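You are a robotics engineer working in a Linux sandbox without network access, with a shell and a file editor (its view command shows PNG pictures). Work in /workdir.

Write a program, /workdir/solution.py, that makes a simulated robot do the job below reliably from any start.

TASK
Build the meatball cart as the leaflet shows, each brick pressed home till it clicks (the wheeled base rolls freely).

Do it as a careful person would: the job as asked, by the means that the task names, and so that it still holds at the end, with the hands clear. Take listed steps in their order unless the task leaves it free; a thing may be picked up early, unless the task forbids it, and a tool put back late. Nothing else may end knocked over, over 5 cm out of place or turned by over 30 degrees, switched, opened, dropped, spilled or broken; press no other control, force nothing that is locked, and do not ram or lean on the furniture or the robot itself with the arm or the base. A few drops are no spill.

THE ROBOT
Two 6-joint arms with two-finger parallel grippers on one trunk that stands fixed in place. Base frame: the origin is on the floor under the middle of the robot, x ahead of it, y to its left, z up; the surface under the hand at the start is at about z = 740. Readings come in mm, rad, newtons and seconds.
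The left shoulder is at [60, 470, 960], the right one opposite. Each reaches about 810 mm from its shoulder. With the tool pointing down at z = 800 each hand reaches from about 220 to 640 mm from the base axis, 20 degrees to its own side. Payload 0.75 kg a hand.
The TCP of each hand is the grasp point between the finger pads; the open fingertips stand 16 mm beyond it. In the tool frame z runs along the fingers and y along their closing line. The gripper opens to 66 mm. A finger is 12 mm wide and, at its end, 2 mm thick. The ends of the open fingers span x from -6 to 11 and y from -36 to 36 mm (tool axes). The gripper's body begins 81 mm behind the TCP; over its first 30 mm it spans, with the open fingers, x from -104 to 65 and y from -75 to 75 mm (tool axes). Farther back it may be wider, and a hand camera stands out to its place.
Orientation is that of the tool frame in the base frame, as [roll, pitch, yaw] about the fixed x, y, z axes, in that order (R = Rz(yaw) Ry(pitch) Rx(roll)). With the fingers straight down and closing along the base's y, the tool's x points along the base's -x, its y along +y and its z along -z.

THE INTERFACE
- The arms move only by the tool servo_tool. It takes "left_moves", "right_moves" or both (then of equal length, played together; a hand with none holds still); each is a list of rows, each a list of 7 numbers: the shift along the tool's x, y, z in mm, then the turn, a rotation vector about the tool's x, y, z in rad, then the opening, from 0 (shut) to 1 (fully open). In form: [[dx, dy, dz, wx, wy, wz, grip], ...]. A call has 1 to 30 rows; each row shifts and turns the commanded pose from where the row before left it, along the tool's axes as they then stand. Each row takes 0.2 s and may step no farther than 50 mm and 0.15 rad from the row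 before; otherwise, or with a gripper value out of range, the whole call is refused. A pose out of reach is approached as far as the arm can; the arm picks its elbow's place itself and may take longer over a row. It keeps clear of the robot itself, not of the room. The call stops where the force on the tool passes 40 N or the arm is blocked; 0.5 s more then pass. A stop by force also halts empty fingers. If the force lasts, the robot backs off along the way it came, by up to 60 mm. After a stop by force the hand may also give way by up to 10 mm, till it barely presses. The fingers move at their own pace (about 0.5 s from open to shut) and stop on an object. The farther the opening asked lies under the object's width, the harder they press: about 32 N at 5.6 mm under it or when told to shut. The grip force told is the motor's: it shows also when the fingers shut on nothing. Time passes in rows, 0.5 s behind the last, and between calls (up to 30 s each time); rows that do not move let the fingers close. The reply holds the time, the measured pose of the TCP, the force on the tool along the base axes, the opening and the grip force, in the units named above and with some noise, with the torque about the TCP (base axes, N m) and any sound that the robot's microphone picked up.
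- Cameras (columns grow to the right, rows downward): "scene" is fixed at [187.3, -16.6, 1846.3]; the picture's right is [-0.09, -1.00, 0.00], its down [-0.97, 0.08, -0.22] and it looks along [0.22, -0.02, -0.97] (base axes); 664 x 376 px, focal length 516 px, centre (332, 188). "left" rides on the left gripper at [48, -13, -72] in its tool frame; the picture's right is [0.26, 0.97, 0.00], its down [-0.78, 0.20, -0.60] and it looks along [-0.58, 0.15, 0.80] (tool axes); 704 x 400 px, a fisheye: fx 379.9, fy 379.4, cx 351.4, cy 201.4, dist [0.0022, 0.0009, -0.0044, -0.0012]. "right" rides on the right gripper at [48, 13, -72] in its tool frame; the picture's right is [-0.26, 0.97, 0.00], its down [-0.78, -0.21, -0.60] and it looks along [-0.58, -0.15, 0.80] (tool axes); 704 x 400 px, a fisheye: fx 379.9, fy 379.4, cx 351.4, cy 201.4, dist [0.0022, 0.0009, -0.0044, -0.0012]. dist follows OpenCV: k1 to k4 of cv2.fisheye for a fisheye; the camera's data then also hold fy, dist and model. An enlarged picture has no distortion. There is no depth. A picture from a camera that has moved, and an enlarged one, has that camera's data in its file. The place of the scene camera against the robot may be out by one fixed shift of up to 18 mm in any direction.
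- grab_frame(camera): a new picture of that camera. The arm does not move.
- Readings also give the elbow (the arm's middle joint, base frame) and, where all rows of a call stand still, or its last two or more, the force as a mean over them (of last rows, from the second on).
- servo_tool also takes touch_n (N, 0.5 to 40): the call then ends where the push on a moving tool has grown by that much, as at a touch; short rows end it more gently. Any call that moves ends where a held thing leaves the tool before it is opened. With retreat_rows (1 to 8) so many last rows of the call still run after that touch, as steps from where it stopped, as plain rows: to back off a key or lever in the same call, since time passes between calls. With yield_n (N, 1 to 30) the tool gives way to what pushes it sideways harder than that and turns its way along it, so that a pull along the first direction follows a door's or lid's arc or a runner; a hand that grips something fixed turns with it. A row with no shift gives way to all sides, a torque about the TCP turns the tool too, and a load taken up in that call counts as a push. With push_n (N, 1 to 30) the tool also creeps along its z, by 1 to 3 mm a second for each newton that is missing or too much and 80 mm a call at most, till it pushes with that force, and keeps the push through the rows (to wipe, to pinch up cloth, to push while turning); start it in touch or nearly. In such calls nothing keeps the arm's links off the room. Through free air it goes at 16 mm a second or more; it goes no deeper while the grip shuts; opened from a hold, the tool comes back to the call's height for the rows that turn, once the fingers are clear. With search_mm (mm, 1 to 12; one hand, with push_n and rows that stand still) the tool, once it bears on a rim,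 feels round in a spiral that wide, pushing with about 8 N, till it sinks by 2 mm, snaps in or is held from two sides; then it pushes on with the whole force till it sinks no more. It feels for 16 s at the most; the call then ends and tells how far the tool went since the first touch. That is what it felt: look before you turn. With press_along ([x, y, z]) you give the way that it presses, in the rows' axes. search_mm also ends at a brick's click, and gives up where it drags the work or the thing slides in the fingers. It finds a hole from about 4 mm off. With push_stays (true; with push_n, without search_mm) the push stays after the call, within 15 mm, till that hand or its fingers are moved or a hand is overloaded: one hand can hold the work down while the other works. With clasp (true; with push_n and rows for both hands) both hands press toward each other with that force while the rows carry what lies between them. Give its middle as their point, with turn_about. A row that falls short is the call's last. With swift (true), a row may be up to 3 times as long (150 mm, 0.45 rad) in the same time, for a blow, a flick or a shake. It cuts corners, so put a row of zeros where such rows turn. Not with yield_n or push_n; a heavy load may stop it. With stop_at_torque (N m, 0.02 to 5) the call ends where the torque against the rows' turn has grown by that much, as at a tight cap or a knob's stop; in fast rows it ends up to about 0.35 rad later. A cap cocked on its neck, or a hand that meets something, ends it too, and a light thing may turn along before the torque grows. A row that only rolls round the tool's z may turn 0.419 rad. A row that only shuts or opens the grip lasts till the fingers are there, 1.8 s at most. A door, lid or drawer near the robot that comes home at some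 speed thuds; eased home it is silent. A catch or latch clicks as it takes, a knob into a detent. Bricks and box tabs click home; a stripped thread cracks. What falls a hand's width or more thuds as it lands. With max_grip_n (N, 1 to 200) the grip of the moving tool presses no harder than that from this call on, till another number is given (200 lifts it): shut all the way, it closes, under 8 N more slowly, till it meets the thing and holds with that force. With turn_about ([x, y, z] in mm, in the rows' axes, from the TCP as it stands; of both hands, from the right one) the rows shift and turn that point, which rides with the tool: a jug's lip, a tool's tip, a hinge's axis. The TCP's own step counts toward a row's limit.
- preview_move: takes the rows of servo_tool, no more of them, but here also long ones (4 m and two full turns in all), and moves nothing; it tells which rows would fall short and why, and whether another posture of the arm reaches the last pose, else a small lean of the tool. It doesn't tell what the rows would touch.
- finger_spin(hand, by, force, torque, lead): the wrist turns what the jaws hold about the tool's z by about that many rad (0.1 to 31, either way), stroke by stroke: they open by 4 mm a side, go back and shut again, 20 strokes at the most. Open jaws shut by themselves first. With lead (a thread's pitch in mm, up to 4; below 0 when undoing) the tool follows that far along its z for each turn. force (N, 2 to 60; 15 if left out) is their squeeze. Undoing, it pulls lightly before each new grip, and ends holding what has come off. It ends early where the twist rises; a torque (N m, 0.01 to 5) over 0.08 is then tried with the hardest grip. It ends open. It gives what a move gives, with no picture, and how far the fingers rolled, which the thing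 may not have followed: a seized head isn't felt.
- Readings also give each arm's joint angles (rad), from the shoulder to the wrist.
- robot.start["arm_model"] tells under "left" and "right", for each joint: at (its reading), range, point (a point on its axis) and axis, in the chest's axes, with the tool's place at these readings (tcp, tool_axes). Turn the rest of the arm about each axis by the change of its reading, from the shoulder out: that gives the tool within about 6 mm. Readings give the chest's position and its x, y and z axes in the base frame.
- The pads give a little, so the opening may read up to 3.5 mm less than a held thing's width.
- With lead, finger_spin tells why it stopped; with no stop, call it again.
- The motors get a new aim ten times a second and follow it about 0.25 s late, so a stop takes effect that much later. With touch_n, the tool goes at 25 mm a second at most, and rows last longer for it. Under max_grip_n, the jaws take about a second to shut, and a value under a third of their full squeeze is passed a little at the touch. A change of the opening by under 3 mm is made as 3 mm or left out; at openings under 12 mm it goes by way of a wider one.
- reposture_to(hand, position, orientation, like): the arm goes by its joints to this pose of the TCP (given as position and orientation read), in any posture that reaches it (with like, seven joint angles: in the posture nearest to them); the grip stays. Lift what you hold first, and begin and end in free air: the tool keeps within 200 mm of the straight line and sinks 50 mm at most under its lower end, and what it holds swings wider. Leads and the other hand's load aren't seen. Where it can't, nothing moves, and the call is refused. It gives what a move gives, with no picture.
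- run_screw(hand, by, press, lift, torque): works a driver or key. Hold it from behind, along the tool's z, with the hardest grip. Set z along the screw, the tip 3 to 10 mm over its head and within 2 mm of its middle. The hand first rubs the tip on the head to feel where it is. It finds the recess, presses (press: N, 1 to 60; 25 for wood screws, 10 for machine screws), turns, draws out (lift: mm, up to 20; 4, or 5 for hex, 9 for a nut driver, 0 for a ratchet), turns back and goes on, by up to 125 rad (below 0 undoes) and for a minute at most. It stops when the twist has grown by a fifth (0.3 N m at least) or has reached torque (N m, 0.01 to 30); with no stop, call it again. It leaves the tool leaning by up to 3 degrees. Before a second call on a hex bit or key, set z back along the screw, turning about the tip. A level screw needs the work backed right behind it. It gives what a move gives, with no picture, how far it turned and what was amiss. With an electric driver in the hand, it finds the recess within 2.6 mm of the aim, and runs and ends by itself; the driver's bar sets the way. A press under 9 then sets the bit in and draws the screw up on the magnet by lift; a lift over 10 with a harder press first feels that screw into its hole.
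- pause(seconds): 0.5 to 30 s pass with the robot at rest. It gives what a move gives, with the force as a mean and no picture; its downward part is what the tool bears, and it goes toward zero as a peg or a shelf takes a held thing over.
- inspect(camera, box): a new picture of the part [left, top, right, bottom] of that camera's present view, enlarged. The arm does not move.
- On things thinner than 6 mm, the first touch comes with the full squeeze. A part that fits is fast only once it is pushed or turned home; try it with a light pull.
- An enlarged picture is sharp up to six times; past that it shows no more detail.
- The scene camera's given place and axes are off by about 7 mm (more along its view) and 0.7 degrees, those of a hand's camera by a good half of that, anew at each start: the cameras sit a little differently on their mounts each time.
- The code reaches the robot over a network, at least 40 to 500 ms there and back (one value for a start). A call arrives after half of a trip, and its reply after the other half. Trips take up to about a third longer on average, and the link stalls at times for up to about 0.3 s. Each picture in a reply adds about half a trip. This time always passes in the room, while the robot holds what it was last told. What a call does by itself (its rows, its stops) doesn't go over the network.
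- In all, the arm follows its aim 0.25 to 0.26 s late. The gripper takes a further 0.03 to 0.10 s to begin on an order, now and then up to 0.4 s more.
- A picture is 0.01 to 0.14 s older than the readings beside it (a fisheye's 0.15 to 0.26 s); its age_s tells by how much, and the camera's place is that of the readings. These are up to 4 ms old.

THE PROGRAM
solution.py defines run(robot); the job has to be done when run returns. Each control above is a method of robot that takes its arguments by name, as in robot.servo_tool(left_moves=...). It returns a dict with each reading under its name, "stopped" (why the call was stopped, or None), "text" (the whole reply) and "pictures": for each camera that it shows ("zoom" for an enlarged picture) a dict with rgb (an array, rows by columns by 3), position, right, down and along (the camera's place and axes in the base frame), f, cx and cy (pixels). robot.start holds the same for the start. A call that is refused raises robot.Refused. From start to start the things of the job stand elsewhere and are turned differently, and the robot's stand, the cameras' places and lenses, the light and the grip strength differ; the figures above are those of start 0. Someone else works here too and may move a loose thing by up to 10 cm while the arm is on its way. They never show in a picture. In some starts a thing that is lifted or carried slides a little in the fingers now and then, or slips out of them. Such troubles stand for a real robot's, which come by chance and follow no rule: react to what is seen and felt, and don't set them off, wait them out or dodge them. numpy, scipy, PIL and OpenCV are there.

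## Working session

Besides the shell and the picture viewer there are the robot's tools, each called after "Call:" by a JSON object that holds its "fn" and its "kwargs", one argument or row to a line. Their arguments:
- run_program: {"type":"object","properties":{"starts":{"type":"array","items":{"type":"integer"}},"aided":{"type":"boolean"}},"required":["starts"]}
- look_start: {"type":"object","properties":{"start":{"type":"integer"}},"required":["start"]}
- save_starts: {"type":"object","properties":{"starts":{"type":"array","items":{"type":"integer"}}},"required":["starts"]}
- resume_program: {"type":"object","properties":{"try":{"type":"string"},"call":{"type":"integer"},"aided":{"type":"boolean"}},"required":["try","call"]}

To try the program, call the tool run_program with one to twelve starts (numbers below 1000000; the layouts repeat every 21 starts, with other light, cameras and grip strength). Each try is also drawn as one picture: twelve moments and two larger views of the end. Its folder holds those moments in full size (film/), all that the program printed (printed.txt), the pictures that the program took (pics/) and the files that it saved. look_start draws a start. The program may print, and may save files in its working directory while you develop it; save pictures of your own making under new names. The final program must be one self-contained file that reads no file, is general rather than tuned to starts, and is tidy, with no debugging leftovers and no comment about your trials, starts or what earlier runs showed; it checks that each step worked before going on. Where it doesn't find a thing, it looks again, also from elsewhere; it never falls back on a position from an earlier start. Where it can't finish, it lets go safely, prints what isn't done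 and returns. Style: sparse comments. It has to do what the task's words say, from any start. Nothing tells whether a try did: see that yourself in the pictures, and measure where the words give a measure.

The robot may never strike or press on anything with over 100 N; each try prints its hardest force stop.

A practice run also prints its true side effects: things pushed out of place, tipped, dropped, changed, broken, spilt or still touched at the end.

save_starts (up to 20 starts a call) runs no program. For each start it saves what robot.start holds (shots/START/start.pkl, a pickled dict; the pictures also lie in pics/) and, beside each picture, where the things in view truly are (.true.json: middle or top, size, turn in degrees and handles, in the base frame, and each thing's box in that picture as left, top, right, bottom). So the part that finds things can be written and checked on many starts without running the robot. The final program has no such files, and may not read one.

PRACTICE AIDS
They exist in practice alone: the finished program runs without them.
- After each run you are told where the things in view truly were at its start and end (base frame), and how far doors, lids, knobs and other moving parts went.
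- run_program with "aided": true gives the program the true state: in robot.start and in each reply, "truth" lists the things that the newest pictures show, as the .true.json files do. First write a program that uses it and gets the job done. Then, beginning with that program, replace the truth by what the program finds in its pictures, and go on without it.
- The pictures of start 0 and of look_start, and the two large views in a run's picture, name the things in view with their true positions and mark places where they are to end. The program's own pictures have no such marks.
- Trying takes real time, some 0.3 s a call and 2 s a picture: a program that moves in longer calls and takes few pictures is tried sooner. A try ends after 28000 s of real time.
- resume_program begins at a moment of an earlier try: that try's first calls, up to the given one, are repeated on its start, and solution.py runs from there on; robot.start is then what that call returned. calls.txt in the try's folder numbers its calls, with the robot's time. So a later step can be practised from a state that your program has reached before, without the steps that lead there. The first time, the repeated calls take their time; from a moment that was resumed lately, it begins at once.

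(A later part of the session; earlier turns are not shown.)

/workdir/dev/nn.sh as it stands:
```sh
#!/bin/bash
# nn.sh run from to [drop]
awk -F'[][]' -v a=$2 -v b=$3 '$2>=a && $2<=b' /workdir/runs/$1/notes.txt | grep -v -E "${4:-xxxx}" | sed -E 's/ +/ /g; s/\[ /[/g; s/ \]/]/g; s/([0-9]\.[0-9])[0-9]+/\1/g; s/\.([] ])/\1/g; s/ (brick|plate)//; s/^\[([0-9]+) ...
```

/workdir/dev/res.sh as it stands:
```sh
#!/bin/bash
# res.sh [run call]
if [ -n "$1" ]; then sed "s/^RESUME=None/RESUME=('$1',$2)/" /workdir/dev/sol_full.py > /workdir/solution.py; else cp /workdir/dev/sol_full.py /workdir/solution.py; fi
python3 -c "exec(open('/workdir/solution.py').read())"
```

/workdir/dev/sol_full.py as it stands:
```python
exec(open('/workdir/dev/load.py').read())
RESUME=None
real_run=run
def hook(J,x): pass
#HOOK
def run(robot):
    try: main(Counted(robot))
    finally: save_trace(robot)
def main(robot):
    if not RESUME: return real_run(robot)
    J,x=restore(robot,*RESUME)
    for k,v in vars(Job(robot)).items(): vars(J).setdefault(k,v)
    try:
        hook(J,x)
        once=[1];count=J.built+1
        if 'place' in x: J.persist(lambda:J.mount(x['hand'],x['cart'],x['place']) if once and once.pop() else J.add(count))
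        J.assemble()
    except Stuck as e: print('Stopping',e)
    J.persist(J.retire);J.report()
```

Call:
{"fn": "resume_program", "kwargs": {
  "try": "038_start48",
  "call": 792
}}

```text
start 48: the program crashed; ended at 1359 s after 0 calls; force stops 1, the hardest at 43 N; side effects: none; picture: runs/039_start48/film.png
truly, at the start (base frame, mm): dark grey wheeled base middle [682.0, 161.0, 758.0], turned -76.0 degrees; blue two-by-four brick middle [632.0, -543.0, 752.0], turned -91.0 degrees; blue two-by-four brick middle [637.0, 37.0, 752.0], turned -124.0 degrees; white one-by-four brick middle [559.0, 66.0, 752.0], turned -121.0 degrees; light green round brick middle [589.0, -421.0, 752.0], turned 22.0 degrees; yellow three-by-four building plate middle [424.0, -624.0, 745.0], turned -90.0 degrees; yellow three-by-four building plate middle [486.0, -40.0, 745.0], turned 34.0 degrees; grey round brick middle [455.0, -364.0, 752.0], turned -118.0 degrees; black two-by-two building plate middle [519.0, -338.0, 745.0], turned 7.0 degrees; orange two-by-two brick middle [402.0, 280.0, 752.0], turned 83.0 degrees; white round brick middle [387.0, -99.0, 752.0], turned -161.0 degrees; red round brick middle [489.0, -153.0, 752.0], turned 126.0 degrees; brown round brick middle [553.0, 9.0, 752.0], turned -158.0 degrees; white one-by-four window frame middle [428.0, 389.0, 761.0], turned 59.0 degrees; white one-by-four window frame middle [434.0, -195.0, 761.0], turned -176.0 degrees; red two-by-eight building plate middle [572.0, -236.0, 745.0], turned 19.0 degrees
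truly, at the end (base frame, mm): dark grey wheeled base middle [547.0, 306.0, 758.0], turned 3.0 degrees; blue two-by-four brick middle [595.0, 309.0, 784.0], turned 93.0 degrees; blue two-by-four brick middle [499.0, 304.0, 784.0], turned 93.0 degrees; white one-by-four brick middle [548.0, 282.0, 784.0], turned 3.0 degrees; light green round brick middle [546.0, 322.0, 784.0], turned -177.0 degrees; yellow three-by-four building plate middle [587.0, 309.0, 796.0], turned -87.0 degrees; yellow three-by-four building plate middle [507.0, 304.0, 796.0], turned 93.0 degrees; grey round brick middle [546.0, 322.0, 803.0], turned -177.0 degrees; black two-by-two building plate middle [546.0, 322.0, 816.0], turned -87.0 degrees; orange two-by-two brick middle [515.0, 305.0, 809.0], turned 93.0 degrees; white round brick middle [579.0, 292.0, 809.0], turned -87.0 degrees; red round brick middle [524.0, 281.0, 809.0], turned 102.0 degrees; brown round brick middle [569.0, 332.0, 809.0], turned 1.0 degrees; white one-by-four window frame middle [491.0, 303.0, 819.0], turned -87.0 degrees; white one-by-four window frame middle [434.0, -195.0, 761.0], turned -176.0 degrees; red two-by-eight building plate middle [572.0, -236.0, 745.0], turned 19.0 degrees
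Traceback (most recent call last):
  File "solution.py", line 7, in run
    try: main(Counted(robot))
         ~~~~^^^^^^^^^^^^^^^^
  File "solution.py", line 16, in main
    J.assemble()
    ~~~~~~~~~~^^
  File "/workdir/src/9_job.py", line 637, in assemble
    self.persist(self.add, count)
    ~~~~~~~~~~~~^^^^^^^^^^^^^^^^^
  File "/workdir/src/9_job.py", line 620, in persist
    if action(*args):
       ~~~~~~^^^^^^^
  File "/workdir/src/9_job.py", line 555, in add
    if abs(self.strayed(cart)) > 25 and self.tows < 8 and self.tow(planner.builder, cart):
                                        ^^^^^^^^^
AttributeError: 'Job' object has no attribute 'tows'. Did you mean: 'tow'?
```

```bash
cd /workdir && sed -i "s/^    J,x=restore(robot,\*RESUME)/    J,x=restore(robot,*RESUME)\n    for k,v in vars(Job(robot)).items(): vars(J).setdefault(k,v)/" dev/sol_full.py && (echo "SRC='/workdir/src_038'"; cat dev/t46.py) > /tmp/t46b.py && python3 /tmp/t46b.py 2>&1 | grep -v "^     \[" | cut -c1-100; bash dev/res.sh 038_start48 792; cat solution.py
```

```text
029_start6 706 was 0.55 [505. 434. 855.]
    FALLEN 0.11 27 [468. 430. 839.] 2.45
029_start6 854 was 0.79 [548. 408. 877.]
    FALLEN 0.37 40 [544. 428. 868.] 1.61
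029_start6 888 was 0.88 [547. 409. 877.]
    FALLEN 0.23 40 [570. 377. 775.] 1.57
029_start6 1034 was 0.72 [410. 391. 820.]
    FALLEN 0.3 42 [429. 365. 839.] 1.57
029_start6 1048 was 0.69 [459. 437. 790.]
    FALLEN 0.7 86 [459. 432. 793.] 2.15
029_start15 203 was 0.94 [485. 231. 773.]
    FALLEN 0.94 104 [485. 231. 773.] 0.01
028_start11 347 was 0.92 [ 301. -100.  723.]
    FALLEN 0.43 29 [301. -99. 763.] 3.13
027_start7 470 was 0.79 [466. 396. 790.]
    FALLEN 0.36 40 [464. 395. 764.] 3.06
exec(open('/workdir/dev/load.py').read())
RESUME=('038_start48',792)
real_run=run
def hook(J,x): pass
#HOOK
def run(robot):
    try: main(Counted(robot))
    finally: save_trace(robot)
def main(robot):
    if not RESUME: return real_run(robot)
    J,x=restore(robot,*RESUME)
    for k,v in vars(Job(robot)).items(): vars(J).setdefault(k,v)
    try:
        hook(J,x)
        once=[1];count=J.built+1
        if 'place' in x: J.persist(lambda:J.mount(x['hand'],x['cart'],x['place']) if once and once.pop() else J.add(count))
        J.assemble()
    except Stuck as e: print('Stopping',e)
    J.persist(J.retire);J.report()
```

Call:
{"fn": "resume_program", "kwargs": {
  "try": "038_start48",
  "call": 792
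}}

```text
start 48: the program ran to its end; ended at 1891 s after 318 calls; force stops 0; side effects: none; picture: runs/040_start48/film.png
truly, at the start (base frame, mm): dark grey wheeled base middle [682.0, 161.0, 758.0], turned -76.0 degrees; blue two-by-four brick middle [632.0, -543.0, 752.0], turned -91.0 degrees; blue two-by-four brick middle [637.0, 37.0, 752.0], turned -124.0 degrees; white one-by-four brick middle [559.0, 66.0, 752.0], turned -121.0 degrees; light green round brick middle [589.0, -421.0, 752.0], turned 22.0 degrees; yellow three-by-four building plate middle [424.0, -624.0, 745.0], turned -90.0 degrees; yellow three-by-four building plate middle [486.0, -40.0, 745.0], turned 34.0 degrees; grey round brick middle [455.0, -364.0, 752.0], turned -118.0 degrees; black two-by-two building plate middle [519.0, -338.0, 745.0], turned 7.0 degrees; orange two-by-two brick middle [402.0, 280.0, 752.0], turned 83.0 degrees; white round brick middle [387.0, -99.0, 752.0], turned -161.0 degrees; red round brick middle [489.0, -153.0, 752.0], turned 126.0 degrees; brown round brick middle [553.0, 9.0, 752.0], turned -158.0 degrees; white one-by-four window frame middle [428.0, 389.0, 761.0], turned 59.0 degrees; white one-by-four window frame middle [434.0, -195.0, 761.0], turned -176.0 degrees; red two-by-eight building plate middle [572.0, -236.0, 745.0], turned 19.0 degrees
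truly, at the end (base frame, mm): dark grey wheeled base middle [507.0, 305.0, 758.0], turned 3.0 degrees; blue two-by-four brick middle [555.0, 308.0, 784.0], turned 94.0 degrees; blue two-by-four brick middle [459.0, 302.0, 784.0], turned 93.0 degrees; white one-by-four brick middle [508.0, 281.0, 784.0], turned 4.0 degrees; light green round brick middle [506.0, 321.0, 784.0], turned -176.0 degrees; yellow three-by-four building plate middle [547.0, 307.0, 796.0], turned -87.0 degrees; yellow three-by-four building plate middle [467.0, 302.0, 796.0], turned 93.0 degrees; grey round brick middle [506.0, 321.0, 803.0], turned -176.0 degrees; black two-by-two building plate middle [506.0, 321.0, 816.0], turned -86.0 degrees; orange two-by-two brick middle [475.0, 303.0, 809.0], turned 94.0 degrees; white round brick middle [540.0, 291.0, 809.0], turned -87.0 degrees; red round brick middle [484.0, 279.0, 809.0], turned 102.0 degrees; brown round brick middle [529.0, 330.0, 809.0], turned 2.0 degrees; white one-by-four window frame middle [451.0, 301.0, 819.0], turned -87.0 degrees; white one-by-four window frame middle [563.0, 308.0, 819.0], turned -87.0 degrees; red two-by-eight building plate middle [507.0, 305.0, 841.0], turned 3.0 degrees
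The cart is built, and every part has clicked.
```

```bash
cd /workdir && bash dev/nn.sh 040_start48 792 1200 "held|look| at |shut|down|along|eased|home" | head -80
```

```text
796 tow [0 16 76.4] -46.4 [0.3 1.3 0.4] [-9 3.1 8]
799 towed [4.4 1.5 0.1] [14.2 -4.7 -0.3]
802 left -5.7
802 pick window frame right [438 -198] cost 38 tilt -0.1 off 0 z 25.4 open 29.6 
809 put window frame [440 -50] 0.0
816 pick window frame right [440 -51] cost 40 tilt -0.9 off 0 z 25.4 open 66.0 
828 put window frame [530 70] 0.0
836 pick window frame left [531 70] cost 23 tilt -0.4 off 0 z 25.4 open 29.6 
844 put window frame [530 70] 0.0
851 pick window frame left [528 69] cost 12 tilt 0.1 off 6 z 25.4 open 29.6 
859 mount window frame gate 19.2 [1 0 0] roll -1.7
868 thread [3.0 -1.7 14.7 0.1 0.0 -0.0] [17 -5 -1]
872 land [-0.5 -0.2 3.8] -1.4 -> [-0.5 -0.2 3.8] -1.4 
874 seen [-0.2 0.2 3.8 0.0 -0.0 -0.2] 0.7 275
886 land [-1.5 0.1 3.1] -0.4 -> [-5.3 0.5 0.4] 13.6 
888 seen [-0.1 0.1 -0.1 0.1 0.0 -0.0] 0.7 257
890 heard click
890 hard [0.1 0.2 0.3] 4.9 -> [0.4 0.0 0.1] 19.7 CLICK
894 DONE 13 window frame loose 0 cpu 8
894 pick red 2x8 right [576 -240] cost 42 tilt -0.1 off 0 z 1.4 open 45.6 
900 put red 2x8 [470 -70] 0.0
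909 pick red sloped left [440 109] cost 11 tilt -0.0 off 0 z 6.2 open 45.6 
917 put red sloped [390 430] 0.0
924 pick red 2x8 left [470 -67] cost 41 tilt -0.6 off 3.8 z 9.8 open 39.0 STUDS 
935 SLID [1.9 0.1 -1.4 -0.2 -0.2 -0.7]
935 put red 2x8 [500 60] 0.0
942 pick red 2x8 left [499 55] cost 12 tilt 0.1 off 4 z 1.4 open 45.6 
944 TROUBLE the red 2x8 needs another grip
944 pick red 2x8 left [500 54] cost 25 tilt 0.1 off 6 z 1.4 open 45.6 
950 mount red 2x8 gate 4.3 [0 0 0] roll -0.3
961 heard click
961 land [0.6 -0.0 3.1] 7.9 -> [-0.0 0.1 0.1] 11.3 CLICK
966 DONE 14 red 2x8 loose 0 cpu 14
966 pick white 2x2 left [574 160] cost 7 tilt -0.1 off 0 z 6.2 open 45.6 
974 mount white 2x2 gate 4.3 [0 0 0] roll -0.3
976 SLID [-1.9 0.0 -1.5 0.0 -0.6 -0.1]
985 land [1.5 -0.3 4.3] 8.3 -> [3.3 -0.0 4.4] 22.6 
987 seen [-0.8 -0.2 4.1 0.0 -1.0 -0.0] 0.7 238
998 heard click
998 land [2.3 0.0 3.7] 6.7 -> [1.5 0.3 0.5] 12.5 CLICK
1003 DONE 15 white 2x2 loose 0 cpu 17
1003 pick red sloped left [380 38] cost 1 tilt -0.0 off 0 z 6.2 open 45.6 
1010 mount red sloped gate 19.2 [-1 0 0] roll -0.3
1014 SLID [0.8 -0.0 -1.7 -0.1 1.5 0.2]
1018 thread [-2.2 2.2 14.4 -0.2 -0.0 -0.0] [-10 3 1]
1024 land [4.4 0.1 4.7] 5.4 -> [5.8 0.4 2.1] 23.4 
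1026 seen [-1.0 -0.0 1.4 -0.2 -0.4 -0.2] 0.8 451
1029 heard click
1029 hard [0.1 0.4 1.7] 11.0 -> [-0.3 0.7 1.4] 33.8 CLICK
1033 DONE 16 red sloped loose 0 cpu 19
1033 pick red sloped left [397 427] cost 3 tilt -0.0 off 0 z 6.2 open 45.6 
1041 mount red sloped gate 19.2 [1 0 0] roll -0.3
1049 thread [2.1 -2.0 15.2 0.1 0.1 -0.0] [20 -6 0]
1059 land [-1.3 -0.0 4.4] 2.3 -> [-3.2 0.4 2.2] 24.2 
1061 seen [0.9 0.0 1.5 -0.0 -0.2 0.1] 0.7 131
1064 heard click
1064 hard [0.0 0.1 2.1] 9.1 -> [-0.7 0.4 1.2] 32.0 CLICK
1068 DONE 17 red sloped loose 0 cpu 21
1068 pick yellow round right [451 -522] cost 10 tilt 0.6 off 0 z 6.2 open 45.6 
1075 put yellow round [420 100] 0.0
1084 pick yellow round left [419 100] cost 1 tilt -0.0 off 0 z 6.2 open 45.6 
1092 mount yellow round gate 4.3 [0 0 0] roll -0.3
1102 heard click
1102 land [1.0 0.0 2.8] 7.6 -> [-0.4 0.2 -0.4] 18.7 CLICK
1108 DONE 18 yellow round loose 0 cpu 26
```

View /workdir/runs/040_start48/film.png

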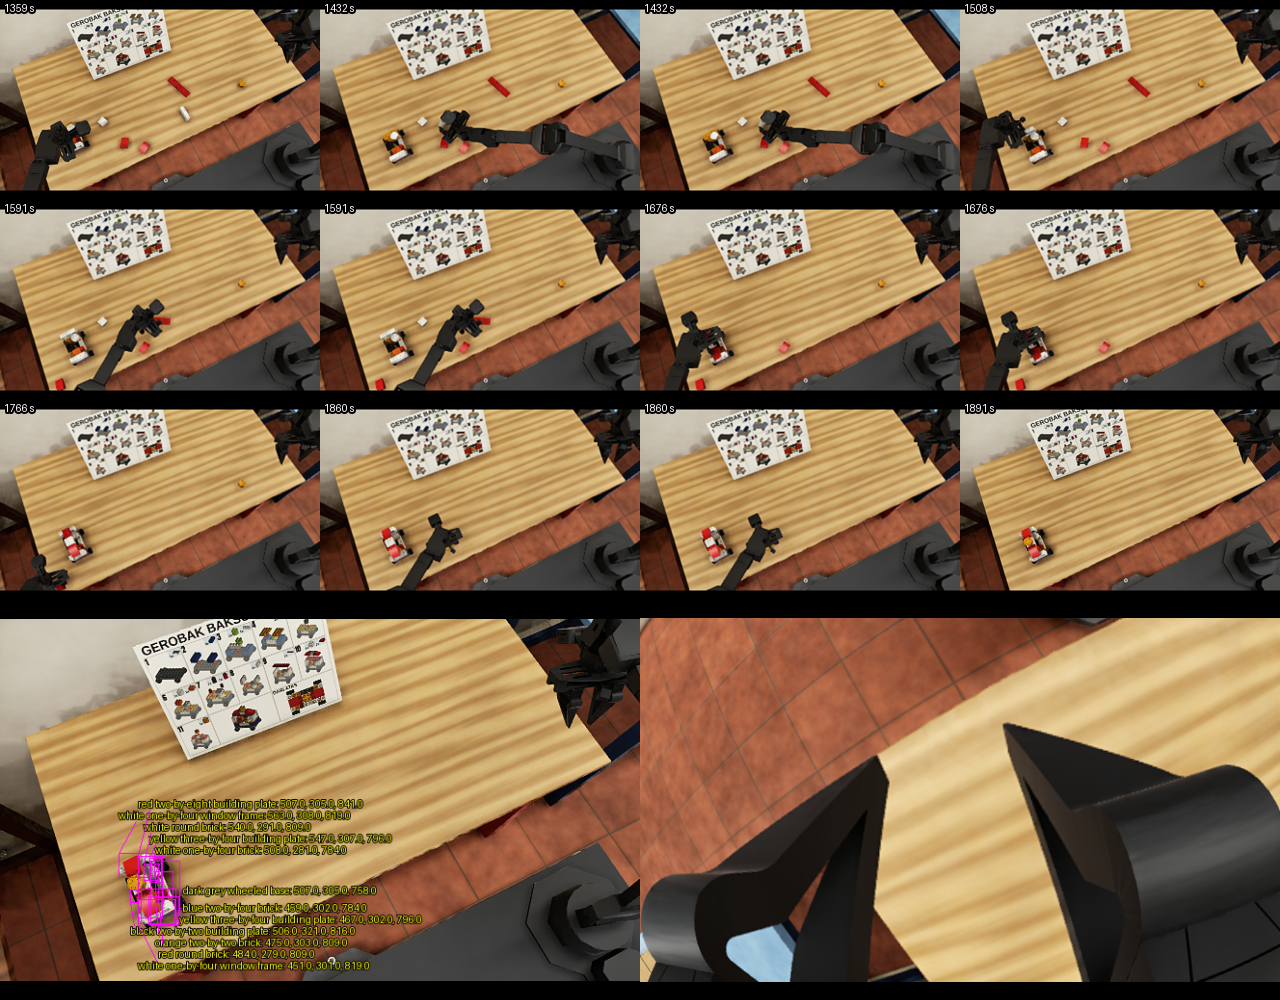

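```bash
cd /workdir && bash dev/res.sh && rm -rf runs/02[0-6]* runs/01* runs/00* 2>/dev/null; du -sh runs
```

```text
9.0G	runs
```

Call:
{"fn": "run_program", "kwargs": {
  "starts": [33,34,35,36,37,38,39,40,42,43]
}}

```text
start 33: the program ran to its end; ended at 1220 s after 694 calls; force stops 1, the hardest at 46 N; side effects: none; picture: runs/041_start33/film.png
truly, at the start (base frame, mm): dark grey wheeled base middle [636.0, 183.0, 758.0], turned 14.0 degrees; blue two-by-four brick middle [376.0, -328.0, 752.0], turned -41.0 degrees; blue two-by-four brick middle [398.0, -25.0, 752.0], turned -168.0 degrees; white one-by-four brick middle [458.0, 100.0, 752.0], turned 144.0 degrees; light green round brick middle [569.0, -290.0, 752.0], turned -165.0 degrees; yellow three-by-four building plate middle [505.0, -510.0, 745.0], turned 3.0 degrees; yellow three-by-four building plate middle [376.0, 249.0, 745.0], turned 176.0 degrees; grey round brick middle [357.0, -108.0, 752.0], turned 85.0 degrees; black two-by-two building plate middle [468.0, -47.0, 745.0], turned 6.0 degrees; orange two-by-two brick middle [567.0, -123.0, 752.0], turned 147.0 degrees; white round brick middle [446.0, -372.0, 752.0], turned 177.0 degrees; red round brick middle [587.0, -48.0, 752.0], turned 9.0 degrees; brown round brick middle [313.0, 45.0, 752.0], turned -152.0 degrees; white one-by-four window frame middle [544.0, -42.0, 761.0], turned -78.0 degrees; white one-by-four window frame middle [456.0, -174.0, 761.0], turned -31.0 degrees; red two-by-eight building plate middle [569.0, -409.0, 745.0], turned 177.0 degrees
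truly, at the end (base frame, mm): dark grey wheeled base middle [496.0, 298.0, 758.0], turned 0.0 degrees; blue two-by-four brick middle [448.0, 298.0, 784.0], turned -90.0 degrees; white one-by-four brick middle [497.0, 274.0, 784.0], turned -180.0 degrees; light green round brick middle [496.0, 314.0, 784.0], turned -90.0 degrees; yellow three-by-four building plate middle [536.0, 298.0, 796.0], turned -89.0 degrees; yellow three-by-four building plate middle [456.0, 298.0, 796.0], turned 90.0 degrees; grey round brick middle [496.0, 314.0, 803.0], turned 90.0 degrees; black two-by-two building plate middle [496.0, 314.0, 816.0], turned 90.0 degrees; orange two-by-two brick middle [464.0, 298.0, 809.0], turned -179.0 degrees; white round brick middle [529.0, 282.0, 809.0], turned 90.0 degrees; red round brick middle [587.0, -48.0, 752.0], turned 9.0 degrees; brown round brick middle [313.0, 45.0, 752.0], turned -152.0 degrees; white one-by-four window frame middle [544.0, -42.0, 761.0], turned -78.0 degrees; white one-by-four window frame middle [456.0, -174.0, 761.0], turned -31.0 degrees; red two-by-eight building plate middle [569.0, -409.0, 745.0], turned 177.0 degrees; red two-by-three sloped brick middle [358.0, 147.0, 752.0], turned -30.0 degrees
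Stopping: the fingers do not get round the red 1x1 round brick.
Not done: the red 1x1 round brick of step 7.
Not done: the brown 1x1 round brick of step 7.
Not done: the window frame of step 8.
Not done: the window frame of step 8.
Not done: the red 2x8 plate of step 9.
Not done: the white 2x2 brick of step 10.
Not done: the red sloped brick of step 10.
Not done: the red sloped brick of step 10.
Not done: the yellow round brick of step 11.

start 34: the program crashed; ended at 2707 s after 1501 calls; force stops 0; side effects: none; picture: runs/041_start34/film.png
truly, at the start (base frame, mm): dark grey wheeled base middle [515.0, 428.0, 758.0], turned 73.0 degrees; blue two-by-four brick middle [545.0, -125.0, 752.0], turned 69.0 degrees; blue two-by-four brick middle [233.0, 517.0, 752.0], turned 65.0 degrees; white one-by-four brick middle [340.0, 474.0, 752.0], turned -177.0 degrees; light green round brick middle [290.0, 23.0, 752.0], turned 78.0 degrees; yellow three-by-four building plate middle [310.0, -260.0, 745.0], turned -77.0 degrees; yellow three-by-four building plate middle [346.0, 254.0, 745.0], turned 30.0 degrees; grey round brick middle [562.0, 8.0, 752.0], turned -149.0 degrees; black two-by-two building plate middle [328.0, -419.0, 745.0], turned -90.0 degrees; orange two-by-two brick middle [242.0, 413.0, 752.0], turned -40.0 degrees; white round brick middle [495.0, -246.0, 752.0], turned 35.0 degrees; red round brick middle [339.0, 82.0, 752.0], turned -98.0 degrees; brown round brick middle [407.0, 187.0, 752.0], turned 71.0 degrees; white one-by-four window frame middle [331.0, 325.0, 761.0], turned -15.0 degrees; white one-by-four window frame middle [325.0, 169.0, 761.0], turned -177.0 degrees; red two-by-eight building plate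 middle [418.0, 83.0, 745.0], turned 81.0 degrees
truly, at the end (base frame, mm): dark grey wheeled base middle [610.0, 429.0, 758.0], turned -56.0 degrees; blue two-by-four brick middle [583.0, 469.0, 784.0], turned -146.0 degrees; blue two-by-four brick middle [637.0, 390.0, 784.0], turned 34.0 degrees; white one-by-four brick middle [590.0, 416.0, 784.0], turned 124.0 degrees; light green round brick middle [623.0, 438.0, 784.0], turned 124.0 degrees; yellow three-by-four building plate middle [633.0, 396.0, 796.0], turned 34.0 degrees; yellow three-by-four building plate middle [588.0, 462.0, 797.0], turned -146.0 degrees; grey round brick middle [623.0, 438.0, 803.0], turned 124.0 degrees; black two-by-two building plate middle [623.0, 438.0, 816.0], turned -56.0 degrees; orange two-by-two brick middle [592.0, 456.0, 809.0], turned -55.0 degrees; white round brick middle [615.0, 394.0, 809.0], turned -145.0 degrees; red round brick middle [486.0, 346.0, 752.0], turned -126.0 degrees; brown round brick middle [407.0, 187.0, 752.0], turned 71.0 degrees; white one-by-four window frame middle [331.0, 325.0, 761.0], turned -15.0 degrees; white one-by-four window frame middle [325.0, 169.0, 761.0], turned -177.0 degrees; red two-by-eight building plate middle [418.0, 83.0, 745.0], turned 81.0 degrees
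Traceback (most recent call last):
  File "solution.py", line 7, in run
    try: main(Counted(robot))
         ~~~~^^^^^^^^^^^^^^^^
  File "solution.py", line 10, in main
    if not RESUME: return real_run(robot)
                          ~~~~~~~~^^^^^^^
  File "/workdir/src/9_job.py", line 660, in run
    job.build()
    ~~~~~~~~~^^
  File "/workdir/src/9_job.py", line 632, in build
    self.assemble()
    ~~~~~~~~~~~~~^^
  File "/workdir/src/9_job.py", line 637, in assemble
    self.persist(self.add, count)
    ~~~~~~~~~~~~^^^^^^^^^^^^^^^^^
  File "/workdir/src/9_job.py", line 620, in persist
    if action(*args):
       ~~~~~~^^^^^^^
  File "/workdir/src/9_job.py", line 555, in add
    if abs(self.strayed(cart)) > 25 and self.tows < 8 and self.tow(planner.builder, cart):
                                                          ~~~~~~~~^^^^^^^^^^^^^^^^^^^^^^^
  File "/workdir/src/9_job.py", line 462, in tow
    hand.bear(9, (cart.pose @ T)[2, 3] - 2)
    ~~~~~~~~~^^^^^^^^^^^^^^^^^^^^^^^^^^^^^^
  File "/workdir/src/6_hand.py", line 166, in bear
    self.lean(min(spare, 6))
    ~~~~~~~~~^^^^^^^^^^^^^^^
  File "/workdir/src/6_hand.py", line 157, in lean
    self.play([self.aim - levers * GIVE * newtons * part for part in (0.5, 1)])
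    ~~~~~~~~~^^^^^^^^^^^^^^^^^^^^^^^^^^^^^^^^^^^^^^^^^^^^^^^^^^^^^^^^^^^^^^^^^^
  File "/workdir/src/6_hand.py", line 88, in play
    self.reply = self.ask("servo_tool", **{self.side + "_moves": rows[first:first + 30]})
                 ~~~~~~~~^^^^^^^^^^^^^^^^^^^^^^^^^^^^^^^^^^^^^^^^^^^^^^^^^^^^^^^^^^^^^^^^
  File "/workdir/src/6_hand.py", line 68, in ask
    reply = getattr(self.robot, call)(**arguments)
  File "<string>", line 20, in call
KeyError: 'budget'

start 35: the program ran to its end; ended at 1446 s after 892 calls; force stops 0; side effects: none; picture: runs/041_start35/film.png
truly, at the start (base frame, mm): dark grey wheeled base middle [543.0, 146.0, 758.0], turned 76.0 degrees; blue two-by-four brick middle [611.0, -247.0, 752.0], turned -77.0 degrees; blue two-by-four brick middle [351.0, 260.0, 752.0], turned -133.0 degrees; white one-by-four brick middle [360.0, 70.0, 752.0], turned 97.0 degrees; light green round brick middle [539.0, -429.0, 752.0], turned -59.0 degrees; yellow three-by-four building plate middle [471.0, -217.0, 745.0], turned 89.0 degrees; yellow three-by-four building plate middle [413.0, -101.0, 745.0], turned 21.0 degrees; grey round brick middle [468.0, -306.0, 752.0], turned 72.0 degrees; black two-by-two building plate middle [514.0, -25.0, 745.0], turned -24.0 degrees; orange two-by-two brick middle [380.0, 188.0, 752.0], turned -55.0 degrees; white round brick middle [533.0, -315.0, 752.0], turned 75.0 degrees; red round brick middle [425.0, 303.0, 752.0], turned -8.0 degrees; brown round brick middle [337.0, -49.0, 752.0], turned -151.0 degrees; white one-by-four window frame middle [265.0, 107.0, 761.0], turned -83.0 degrees; white one-by-four window frame middle [384.0, -414.0, 761.0], turned 23.0 degrees;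 red two-by-eight building plate middle [460.0, -479.0, 745.0], turned 98.0 degrees
truly, at the end (base frame, mm): dark grey wheeled base middle [435.0, 355.0, 758.0], turned -41.0 degrees; blue two-by-four brick middle [471.0, 324.0, 784.0], turned 49.0 degrees; blue two-by-four brick middle [398.0, 387.0, 784.0], turned -131.0 degrees; white one-by-four brick middle [419.0, 337.0, 784.0], turned 139.0 degrees; light green round brick middle [445.0, 368.0, 784.0], turned 49.0 degrees; yellow three-by-four building plate middle [465.0, 329.0, 797.0], turned 49.0 degrees; yellow three-by-four building plate middle [404.0, 382.0, 797.0], turned 49.0 degrees; grey round brick middle [445.0, 367.0, 803.0], turned 139.0 degrees; black two-by-two building plate middle [445.0, 367.0, 816.0], turned -41.0 degrees; orange two-by-two brick middle [410.0, 376.0, 809.0], turned -41.0 degrees; white round brick middle [448.0, 322.0, 809.0], turned -131.0 degrees; red round brick middle [401.0, 353.0, 809.0], turned -118.0 degrees; brown round brick middle [468.0, 358.0, 809.0], turned 13.0 degrees; white one-by-four window frame middle [392.0, 392.0, 819.0], turned 49.0 degrees; white one-by-four window frame middle [477.0, 319.0, 819.0], turned -131.0 degrees; red two-by-eight building plate middle [435.0, 355.0, 841.0], turned 139.0 degrees
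The cart is built, and every part has clicked.

start 36: the program ran to its end; ended at 1445 s after 808 calls; force stops 0; side effects: none; picture: runs/041_start36/film.png
truly, at the start (base frame, mm): dark grey wheeled base middle [565.0, 299.0, 758.0], turned -156.0 degrees; blue two-by-four brick middle [396.0, -354.0, 752.0], turned 96.0 degrees; blue two-by-four brick middle [435.0, 212.0, 752.0], turned -96.0 degrees; white one-by-four brick middle [432.0, 81.0, 752.0], turned -140.0 degrees; light green round brick middle [541.0, -226.0, 752.0], turned -14.0 degrees; yellow three-by-four building plate middle [548.0, -398.0, 745.0], turned -97.0 degrees; yellow three-by-four building plate middle [530.0, 47.0, 745.0], turned 79.0 degrees; grey round brick middle [519.0, -53.0, 752.0], turned 177.0 degrees; black two-by-two building plate middle [583.0, -151.0, 745.0], turned 1.0 degrees; orange two-by-two brick middle [382.0, 477.0, 752.0], turned 6.0 degrees; white round brick middle [338.0, -382.0, 752.0], turned 131.0 degrees; red round brick middle [559.0, 108.0, 752.0], turned 161.0 degrees; brown round brick middle [367.0, 206.0, 752.0], turned -52.0 degrees; white one-by-four window frame middle [366.0, -29.0, 761.0], turned -80.0 degrees; white one-by-four window frame middle [397.0, -92.0, 761.0], turned -168.0 degrees; red two-by-eight building plate middle [283.0, -254.0, 745.0], turned -75.0 degrees
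truly, at the end (base frame, mm): dark grey wheeled base middle [464.0, 355.0, 758.0], turned -174.0 degrees; blue two-by-four brick middle [416.0, 349.0, 784.0], turned -84.0 degrees; white one-by-four brick middle [467.0, 331.0, 784.0], turned 6.0 degrees; light green round brick middle [462.0, 371.0, 784.0], turned 96.0 degrees; yellow three-by-four building plate middle [504.0, 359.0, 796.0], turned -84.0 degrees; yellow three-by-four building plate middle [424.0, 350.0, 796.0], turned 96.0 degrees; grey round brick middle [462.0, 371.0, 803.0], turned -84.0 degrees; black two-by-two building plate middle [462.0, 371.0, 816.0], turned 96.0 degrees; orange two-by-two brick middle [432.0, 351.0, 809.0], turned 6.0 degrees; white round brick middle [498.0, 343.0, 809.0], turned -84.0 degrees; red round brick middle [443.0, 328.0, 809.0], turned 86.0 degrees; brown round brick middle [485.0, 381.0, 809.0], turned -14.0 degrees; white one-by-four window frame middle [408.0, 349.0, 819.0], turned 96.0 degrees; white one-by-four window frame middle [520.0, 361.0, 819.0], turned -84.0 degrees; red two-by-eight building plate middle [464.0, 355.0, 841.0], turned -174.0 degrees; red two-by-three sloped brick middle [424.0, 350.0, 854.0], turned -173.0 degrees
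The cart is built, and every part has clicked.

start 37: the program ran to its end; ended at 1580 s after 961 calls; force stops 1, the hardest at 40 N; side effects: none; picture: runs/041_start37/film.png
truly, at the start (base frame, mm): dark grey wheeled base middle [625.0, 362.0, 758.0], turned 56.0 degrees; blue two-by-four brick middle [537.0, -45.0, 752.0], turned -175.0 degrees; blue two-by-four brick middle [433.0, 235.0, 752.0], turned -108.0 degrees; white one-by-four brick middle [355.0, 153.0, 752.0], turned 158.0 degrees; light green round brick middle [343.0, -381.0, 752.0], turned -53.0 degrees; yellow three-by-four building plate middle [641.0, -110.0, 745.0], turned 56.0 degrees; yellow three-by-four building plate middle [640.0, 117.0, 745.0], turned 33.0 degrees; grey round brick middle [325.0, 26.0, 752.0], turned -74.0 degrees; black two-by-two building plate middle [348.0, -193.0, 745.0], turned -174.0 degrees; orange two-by-two brick middle [501.0, 236.0, 752.0], turned 121.0 degrees; white round brick middle [625.0, 29.0, 752.0], turned 131.0 degrees; red round brick middle [449.0, -75.0, 752.0], turned -103.0 degrees; brown round brick middle [631.0, 180.0, 752.0], turned 3.0 degrees; white one-by-four window frame middle [588.0, 569.0, 761.0], turned 74.0 degrees; white one-by-four window frame middle [531.0, -385.0, 761.0], turned 108.0 degrees; red two-by-eight building plate middle [609.0, -256.0, 745.0], turned 72.0 degrees
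truly, at the end (base frame, mm): dark grey wheeled base middle [463.0, 448.0, 758.0], turned 19.0 degrees; blue two-by-four brick middle [508.0, 464.0, 784.0], turned 109.0 degrees; blue two-by-four brick middle [418.0, 432.0, 784.0], turned -71.0 degrees; white one-by-four brick middle [471.0, 426.0, 784.0], turned -161.0 degrees; yellow three-by-four building plate middle [425.0, 435.0, 797.0], turned 109.0 degrees; yellow three-by-four building plate middle [501.0, 462.0, 796.0], turned -71.0 degrees; grey round brick middle [457.0, 463.0, 803.0], turned 19.0 degrees; black two-by-two building plate middle [458.0, 463.0, 816.0], turned 19.0 degrees; orange two-by-two brick middle [433.0, 438.0, 809.0], turned -161.0 degrees; white round brick middle [498.0, 444.0, 809.0], turned 109.0 degrees; red round brick middle [448.0, 418.0, 809.0], turned -104.0 degrees; white one-by-four window frame middle [410.0, 430.0, 819.0], turned -71.0 degrees; white one-by-four window frame middle [516.0, 467.0, 819.0], turned -71.0 degrees; red two-by-eight building plate middle [463.0, 448.0, 841.0], turned -161.0 degrees; red two-by-three sloped brick middle [425.0, 435.0, 854.0], turned -161.0 degrees; red two-by-three sloped brick middle [501.0, 462.0, 854.0], turned 19.0 degrees
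The cart is built, and every part has clicked.

start 38: the program ran to its end; ended at 1714 s after 999 calls; force stops 0; side effects: none; picture: runs/041_start38/film.png
truly, at the start (base frame, mm): dark grey wheeled base middle [601.0, 230.0, 758.0], turned 109.0 degrees; blue two-by-four brick middle [525.0, -116.0, 752.0], turned 84.0 degrees; blue two-by-four brick middle [470.0, 354.0, 752.0], turned 21.0 degrees; white one-by-four brick middle [352.0, -127.0, 752.0], turned 115.0 degrees; light green round brick middle [361.0, -254.0, 752.0], turned -177.0 degrees; yellow three-by-four building plate middle [404.0, -382.0, 745.0], turned 128.0 degrees; yellow three-by-four building plate middle [532.0, -11.0, 745.0], turned 81.0 degrees; grey round brick middle [282.0, -308.0, 752.0], turned -16.0 degrees; black two-by-two building plate middle [560.0, -223.0, 745.0], turned 60.0 degrees; orange two-by-two brick middle [294.0, -159.0, 752.0], turned 85.0 degrees; white round brick middle [503.0, -328.0, 752.0], turned -99.0 degrees; red round brick middle [337.0, 44.0, 752.0], turned 163.0 degrees; brown round brick middle [589.0, 78.0, 752.0], turned 175.0 degrees; white one-by-four window frame middle [445.0, 33.0, 761.0], turned 119.0 degrees; white one-by-four window frame middle [516.0, -269.0, 761.0], turned 180.0 degrees; red two-by-eight building plate middle [513.0, -502.0, 745.0], turned 65.0 degrees
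truly, at the end (base frame, mm): dark grey wheeled base middle [431.0, 308.0, 758.0], turned -49.0 degrees; blue two-by-four brick middle [400.0, 345.0, 784.0], turned -139.0 degrees; blue two-by-four brick middle [463.0, 272.0, 784.0], turned 41.0 degrees; white one-by-four brick middle [449.0, 324.0, 784.0], turned 131.0 degrees; light green round brick middle [419.0, 298.0, 784.0], turned -139.0 degrees; yellow three-by-four building plate middle [458.0, 278.0, 796.0], turned -139.0 degrees; yellow three-by-four building plate middle [405.0, 339.0, 796.0], turned 41.0 degrees; grey round brick middle [419.0, 298.0, 803.0], turned 41.0 degrees; black two-by-two building plate middle [419.0, 298.0, 816.0], turned 131.0 degrees; orange two-by-two brick middle [452.0, 284.0, 809.0], turned 131.0 degrees; white round brick middle [422.0, 343.0, 809.0], turned -49.0 degrees; red round brick middle [465.0, 306.0, 809.0], turned -97.0 degrees; brown round brick middle [397.0, 311.0, 809.0], turned 76.0 degrees; white one-by-four window frame middle [468.0, 266.0, 819.0], turned -139.0 degrees; white one-by-four window frame middle [394.0, 351.0, 819.0], turned 41.0 degrees; red two-by-eight building plate middle [431.0, 308.0, 841.0], turned 131.0 degrees
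The cart is built, and every part has clicked.

start 39: the program ran to its end; ended at 1532 s after 891 calls; force stops 4, the hardest at 45 N; side effects: none; picture: runs/041_start39/film.png
truly, at the start (base frame, mm): dark grey wheeled base middle [407.0, 156.0, 758.0], turned -76.0 degrees; blue two-by-four brick middle [271.0, 44.0, 752.0], turned 149.0 degrees; blue two-by-four brick middle [455.0, 454.0, 752.0], turned -25.0 degrees; white one-by-four brick middle [503.0, 316.0, 752.0], turned 105.0 degrees; light green round brick middle [288.0, -22.0, 752.0], turned 113.0 degrees; yellow three-by-four building plate middle [324.0, -352.0, 745.0], turned 167.0 degrees; yellow three-by-four building plate middle [343.0, 586.0, 745.0], turned -101.0 degrees; grey round brick middle [534.0, -186.0, 752.0], turned -175.0 degrees; black two-by-two building plate middle [391.0, -226.0, 745.0], turned 134.0 degrees; orange two-by-two brick middle [543.0, 16.0, 752.0], turned -99.0 degrees; white round brick middle [459.0, -264.0, 752.0], turned -68.0 degrees; red round brick middle [418.0, 557.0, 752.0], turned -128.0 degrees; brown round brick middle [305.0, 189.0, 752.0], turned 147.0 degrees; white one-by-four window frame middle [434.0, 335.0, 761.0], turned -12.0 degrees; white one-by-four window frame middle [239.0, -362.0, 761.0], turned -46.0 degrees; red two-by-eight building plate middle [408.0, -44.0, 745.0], turned -60.0 degrees
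truly, at the end (base frame, mm): dark grey wheeled base middle [369.0, 197.0, 758.0], turned -68.0 degrees; blue two-by-four brick middle [387.0, 152.0, 784.0], turned 22.0 degrees; blue two-by-four brick middle [351.0, 241.0, 784.0], turned 22.0 degrees; white one-by-four brick middle [347.0, 188.0, 784.0], turned 112.0 degrees; light green round brick middle [384.0, 203.0, 784.0], turned 112.0 degrees; yellow three-by-four building plate middle [384.0, 160.0, 796.0], turned -158.0 degrees; yellow three-by-four building plate middle [354.0, 234.0, 796.0], turned 22.0 degrees; black two-by-two building plate middle [384.0, 203.0, 816.0], turned -158.0 degrees; orange two-by-two brick middle [357.0, 227.0, 809.0], turned -68.0 degrees; white round brick middle [367.0, 161.0, 809.0], turned 22.0 degrees; red round brick middle [338.0, 210.0, 809.0], turned 72.0 degrees; brown round brick middle [401.0, 184.0, 809.0], turned 119.0 degrees; white one-by-four window frame middle [348.0, 249.0, 819.0], turned 22.0 degrees; white one-by-four window frame middle [390.0, 145.0, 819.0], turned 22.0 degrees; red two-by-eight building plate middle [369.0, 197.0, 841.0], turned 112.0 degrees; red two-by-three sloped brick middle [384.0, 160.0, 854.0], turned -68.0 degrees
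The cart is built, and every part has clicked.

start 40: the program ran to its end; ended at 1933 s after 999 calls; force stops 3, the hardest at 46 N; side effects: none; picture: runs/041_start40/film.png
truly, at the start (base frame, mm): dark grey wheeled base middle [572.0, 303.0, 758.0], turned 177.0 degrees; blue two-by-four brick middle [545.0, -69.0, 752.0], turned 147.0 degrees; blue two-by-four brick middle [424.0, 314.0, 752.0], turned 45.0 degrees; white one-by-four brick middle [499.0, 494.0, 752.0], turned 114.0 degrees; light green round brick middle [386.0, -296.0, 752.0], turned 33.0 degrees; yellow three-by-four building plate middle [404.0, -179.0, 745.0], turned 139.0 degrees; yellow three-by-four building plate middle [357.0, 128.0, 745.0], turned 141.0 degrees; grey round brick middle [473.0, -365.0, 752.0], turned -108.0 degrees; black two-by-two building plate middle [332.0, 235.0, 745.0], turned -12.0 degrees; orange two-by-two brick middle [499.0, 390.0, 752.0], turned -140.0 degrees; white round brick middle [511.0, -271.0, 752.0], turned 8.0 degrees; red round brick middle [493.0, 95.0, 752.0], turned -38.0 degrees; brown round brick middle [700.0, 277.0, 752.0], turned -129.0 degrees; white one-by-four window frame middle [266.0, 520.0, 761.0], turned -64.0 degrees; white one-by-four window frame middle [253.0, -166.0, 761.0], turned 158.0 degrees; red two-by-eight building plate middle [417.0, -450.0, 745.0], turned 155.0 degrees
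truly, at the end (base frame, mm): dark grey wheeled base middle [453.0, 497.0, 758.0], turned -158.0 degrees; blue two-by-four brick middle [498.0, 515.0, 784.0], turned -68.0 degrees; blue two-by-four brick middle [409.0, 479.0, 784.0], turned -68.0 degrees; white one-by-four brick middle [462.0, 475.0, 784.0], turned -158.0 degrees; light green round brick middle [447.0, 512.0, 784.0], turned 112.0 degrees; yellow three-by-four building plate middle [490.0, 512.0, 797.0], turned -68.0 degrees; yellow three-by-four building plate middle [416.0, 482.0, 797.0], turned 112.0 degrees; grey round brick middle [447.0, 512.0, 803.0], turned 22.0 degrees; black two-by-two building plate middle [447.0, 512.0, 816.0], turned 112.0 degrees; orange two-by-two brick middle [424.0, 485.0, 809.0], turned -68.0 degrees; white round brick middle [489.0, 495.0, 809.0], turned 112.0 degrees; red round brick middle [440.0, 466.0, 809.0], turned -69.0 degrees; brown round brick middle [467.0, 529.0, 809.0], turned -177.0 degrees; white one-by-four window frame middle [401.0, 476.0, 819.0], turned -68.0 degrees; white one-by-four window frame middle [505.0, 518.0, 819.0], turned 112.0 degrees; red two-by-eight building plate middle [453.0, 497.0, 841.0], turned -158.0 degrees
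The cart is built, and every part has clicked.

start 42: the program ran to its end; ended at 1550 s after 862 calls; force stops 2, the hardest at 40 N; side effects: none; picture: runs/041_start42/film.png
truly, at the start (base frame, mm): dark grey wheeled base middle [520.0, -4.0, 758.0], turned 179.0 degrees; blue two-by-four brick middle [307.0, -173.0, 752.0], turned -87.0 degrees; blue two-by-four brick middle [415.0, 317.0, 752.0], turned -3.0 degrees; white one-by-four brick middle [276.0, 293.0, 752.0], turned 94.0 degrees; light green round brick middle [440.0, -232.0, 752.0], turned 150.0 degrees; yellow three-by-four building plate middle [220.0, -361.0, 745.0], turned 111.0 degrees; yellow three-by-four building plate middle [567.0, 137.0, 745.0], turned 76.0 degrees; grey round brick middle [434.0, -513.0, 752.0], turned -97.0 degrees; black two-by-two building plate middle [462.0, -144.0, 745.0], turned 84.0 degrees; orange two-by-two brick middle [320.0, -81.0, 752.0], turned 88.0 degrees; white round brick middle [218.0, -99.0, 752.0], turned 33.0 degrees; red round brick middle [263.0, 174.0, 752.0], turned 104.0 degrees; brown round brick middle [407.0, -73.0, 752.0], turned 11.0 degrees; white one-by-four window frame middle [406.0, 93.0, 761.0], turned -110.0 degrees; white one-by-four window frame middle [503.0, -220.0, 761.0], turned -121.0 degrees; red two-by-eight building plate middle [352.0, -298.0, 745.0], turned -4.0 degrees
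truly, at the end (base frame, mm): dark grey wheeled base middle [452.0, -546.0, 758.0], turned -32.0 degrees; blue two-by-four brick middle [493.0, -571.0, 784.0], turned -122.0 degrees; blue two-by-four brick middle [411.0, -520.0, 784.0], turned -122.0 degrees; white one-by-four brick middle [465.0, -525.0, 784.0], turned -32.0 degrees; light green round brick middle [444.0, -559.0, 784.0], turned 58.0 degrees; yellow three-by-four building plate middle [486.0, -567.0, 796.0], turned -122.0 degrees; yellow three-by-four building plate middle [418.0, -525.0, 796.0], turned 58.0 degrees; grey round brick middle [444.0, -559.0, 803.0], turned -122.0 degrees; black two-by-two building plate middle [444.0, -559.0, 816.0], turned 58.0 degrees; orange two-by-two brick middle [479.0, -562.0, 809.0], turned -32.0 degrees; white round brick middle [433.0, -515.0, 809.0], turned -32.0 degrees; red round brick middle [485.0, -538.0, 809.0], turned 87.0 degrees; brown round brick middle [419.0, -554.0, 809.0], turned 105.0 degrees; white one-by-four window frame middle [405.0, -516.0, 819.0], turned -122.0 degrees; white one-by-four window frame middle [500.0, -575.0, 819.0], turned -122.0 degrees; red two-by-eight building plate middle [452.0, -546.0, 841.0], turned -32.0 degrees
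The cart is built, and every part has clicked.

start 43: the program ran to its end; ended at 1509 s after 844 calls; force stops 0; side effects: none; picture: runs/041_start43/film.png
truly, at the start (base frame, mm): dark grey wheeled base middle [601.0, 329.0, 758.0], turned -19.0 degrees; blue two-by-four brick middle [315.0, -101.0, 752.0], turned -17.0 degrees; blue two-by-four brick middle [516.0, 132.0, 752.0], turned -12.0 degrees; white one-by-four brick middle [452.0, 263.0, 752.0], turned -81.0 degrees; light green round brick middle [577.0, -321.0, 752.0], turned -140.0 degrees; yellow three-by-four building plate middle [592.0, -124.0, 745.0], turned -170.0 degrees; yellow three-by-four building plate middle [401.0, 383.0, 745.0], turned -33.0 degrees; grey round brick middle [388.0, -103.0, 752.0], turned -41.0 degrees; black two-by-two building plate middle [336.0, 1.0, 745.0], turned 113.0 degrees; orange two-by-two brick middle [399.0, 178.0, 752.0], turned 100.0 degrees; white round brick middle [541.0, 54.0, 752.0], turned -11.0 degrees; red round brick middle [270.0, 380.0, 752.0], turned 67.0 degrees; brown round brick middle [483.0, 0.0, 752.0], turned -16.0 degrees; white one-by-four window frame middle [462.0, 520.0, 761.0], turned -78.0 degrees; white one-by-four window frame middle [285.0, -233.0, 761.0], turned 57.0 degrees; red two-by-eight building plate middle [388.0, -412.0, 745.0], turned -180.0 degrees
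truly, at the end (base frame, mm): dark grey wheeled base middle [470.0, 521.0, 758.0], turned -16.0 degrees; blue two-by-four brick middle [516.0, 508.0, 784.0], turned -106.0 degrees; blue two-by-four brick middle [424.0, 534.0, 784.0], turned 74.0 degrees; white one-by-four brick middle [463.0, 498.0, 784.0], turned -16.0 degrees; light green round brick middle [474.0, 536.0, 784.0], turned -16.0 degrees; yellow three-by-four building plate middle [508.0, 510.0, 796.0], turned 74.0 degrees; yellow three-by-four building plate middle [431.0, 532.0, 796.0], turned -106.0 degrees; grey round brick middle [474.0, 536.0, 803.0], turned -16.0 degrees; black two-by-two building plate middle [474.0, 536.0, 816.0], turned 164.0 degrees; orange two-by-two brick middle [439.0, 530.0, 809.0], turned 164.0 degrees; white round brick middle [496.0, 497.0, 809.0], turned -16.0 degrees; red round brick middle [440.0, 505.0, 809.0], turned -8.0 degrees; brown round brick middle [499.0, 537.0, 809.0], turned 22.0 degrees; white one-by-four window frame middle [416.0, 536.0, 819.0], turned 74.0 degrees; white one-by-four window frame middle [524.0, 506.0, 819.0], turned 74.0 degrees; red two-by-eight building plate middle [470.0, 521.0, 841.0], turned -16.0 degrees
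The cart is built, and every part has clicked.
```

```bash
cd /workdir; grep -n "DONE 9" runs/041_start33/notes.txt; bash dev/nn.sh 041_start33 470 570 "held" | head -90
```

```text
386:[554] DONE 9 orange 2x2 brick loose 0 cpu 92
472 heard click
473 thumb [0 16 76.4] [-0.0 0.5 -0.3] [7.5 -3.1 19.5] CLICK
476 look cart (0.8, 394)
476 DONE 7 black 2x2 loose 0 cpu 79
476 pick white round right [449 -370] cost 8 tilt 0.4 off 0 z 6.2 open 45.6 
478 look white round (0.9, 78)
479 at [1.4 -0.1 -1.5] [-5 -1 3]
480 at [0.3 0.0 -0.1] [-9 -2 4]
481 shut 30.3 33.4
483 look 
483 put white round [390 70] 0.0
486 look 
487 down [2.9 -2.6 0.5 -0.4 -0.2 -0.4] [-7.8 -9.6 6.7]
491 look white round (0.8, 73)
491 pick white round left [388 73] cost 2 tilt -0.0 off 0 z 9.7 open 45.6 
494 look white round (0.9, 99)
495 at [-0.5 -0.1 -0.1] [2 -3 4]
496 shut 30.1 32.8
498 look 
498 mount white round gate 4.3 [0 0 0] roll -0.3
500 look cart (0.7, 343)
502 look cart (0.7, 314)
506 heard click
506 land [0.7 -0.3 2.8] 7.5 -> [-0.0 -0.3 -0.0] 10.1 CLICK
507 home [-0.5 -0.0 -0.4] 18.0
511 look cart (0.7, 462)
511 DONE 8 white round loose 0 cpu 86
511 pick orange 2x2 right [570 -121] cost 8 tilt -0.4 off 0 z 6.2 open 45.6 
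513 found: red sloped [662 -124] -> [658 -122] 0.4 513
513 look orange 2x2 (0.8, 115)
514 at [-2.5 1.7 -2.4] [-2 -2 4]
515 at [-1.7 1.9 -2.9] [-7 -4 4]
516 at [-1.3 1.3 -1.4] [-12 -6 5]
517 shut 30.8 32.8
519 look 
519 put orange 2x2 [410 70] 0.0
522 look 
523 down [0.9 -0.6 0.1 -0.0 0.0 0.3] [-8.3 -12.7 7]
527 look orange 2x2 (0.9, 123)
527 pick orange 2x2 left [408 71] cost 2 tilt -0.0 off 0 z 9.7 open 45.6 
530 look orange 2x2 (0.8, 132)
531 at [-1.5 -0.3 -0.7] [2 -2 4]
532 at [-1.0 0.3 -1.3] [-3 3 4]
533 at [1.7 -0.8 0.9] [2 -3 4]
534 shut 30.4 33.2
536 look 
536 mount orange 2x2 gate 19.2 [-1 0 0] roll -0.3
538 look cart (0.8, 370)
540 look cart (0.8, 375)
544 look cart (0.8, 392)
544 thread [-1.6 1.1 14.0 -0.1 0.0 -0.0] [-11 4 1]
548 heard click
548 land [4.0 0.2 3.3] 5.6 -> [5.1 0.2 -0.0] 18.9 CLICK
550 home [-0.1 0.3 -0.1] 26.1
554 look cart (0.7, 625)
554 DONE 9 orange 2x2 loose 0 cpu 92
554 pick red 1x1 round right [589 -46] cost 17 tilt -0.6 off 2 z 12.7 open 20.6 
556 look red 1x1 round (0.8, 44)
558 weak 0.4 0.5 22
558 look red 1x1 round not seen
558 TROUBLE the fingers do not get round the red 1x1 round
561 look red 1x1 round (0.6, 36)
561 pick red 1x1 round right [589 -45] cost 28 tilt -0.6 off 2 z 12.7 open 20.6 
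563 look red 1x1 round (0.8, 44)
565 weak 0.4 0.5 23
565 look red 1x1 round not seen
565 TROUBLE the fingers do not get round the red 1x1 round
568 weak 0.6 1.0 35
568 look red 1x1 round (0.6, 35)
568 pick red 1x1 round right [589 -45] cost 40 tilt -0.6 off 2 z 12.7 open 20.6 
570 look red 1x1 round (0.8, 45)
```

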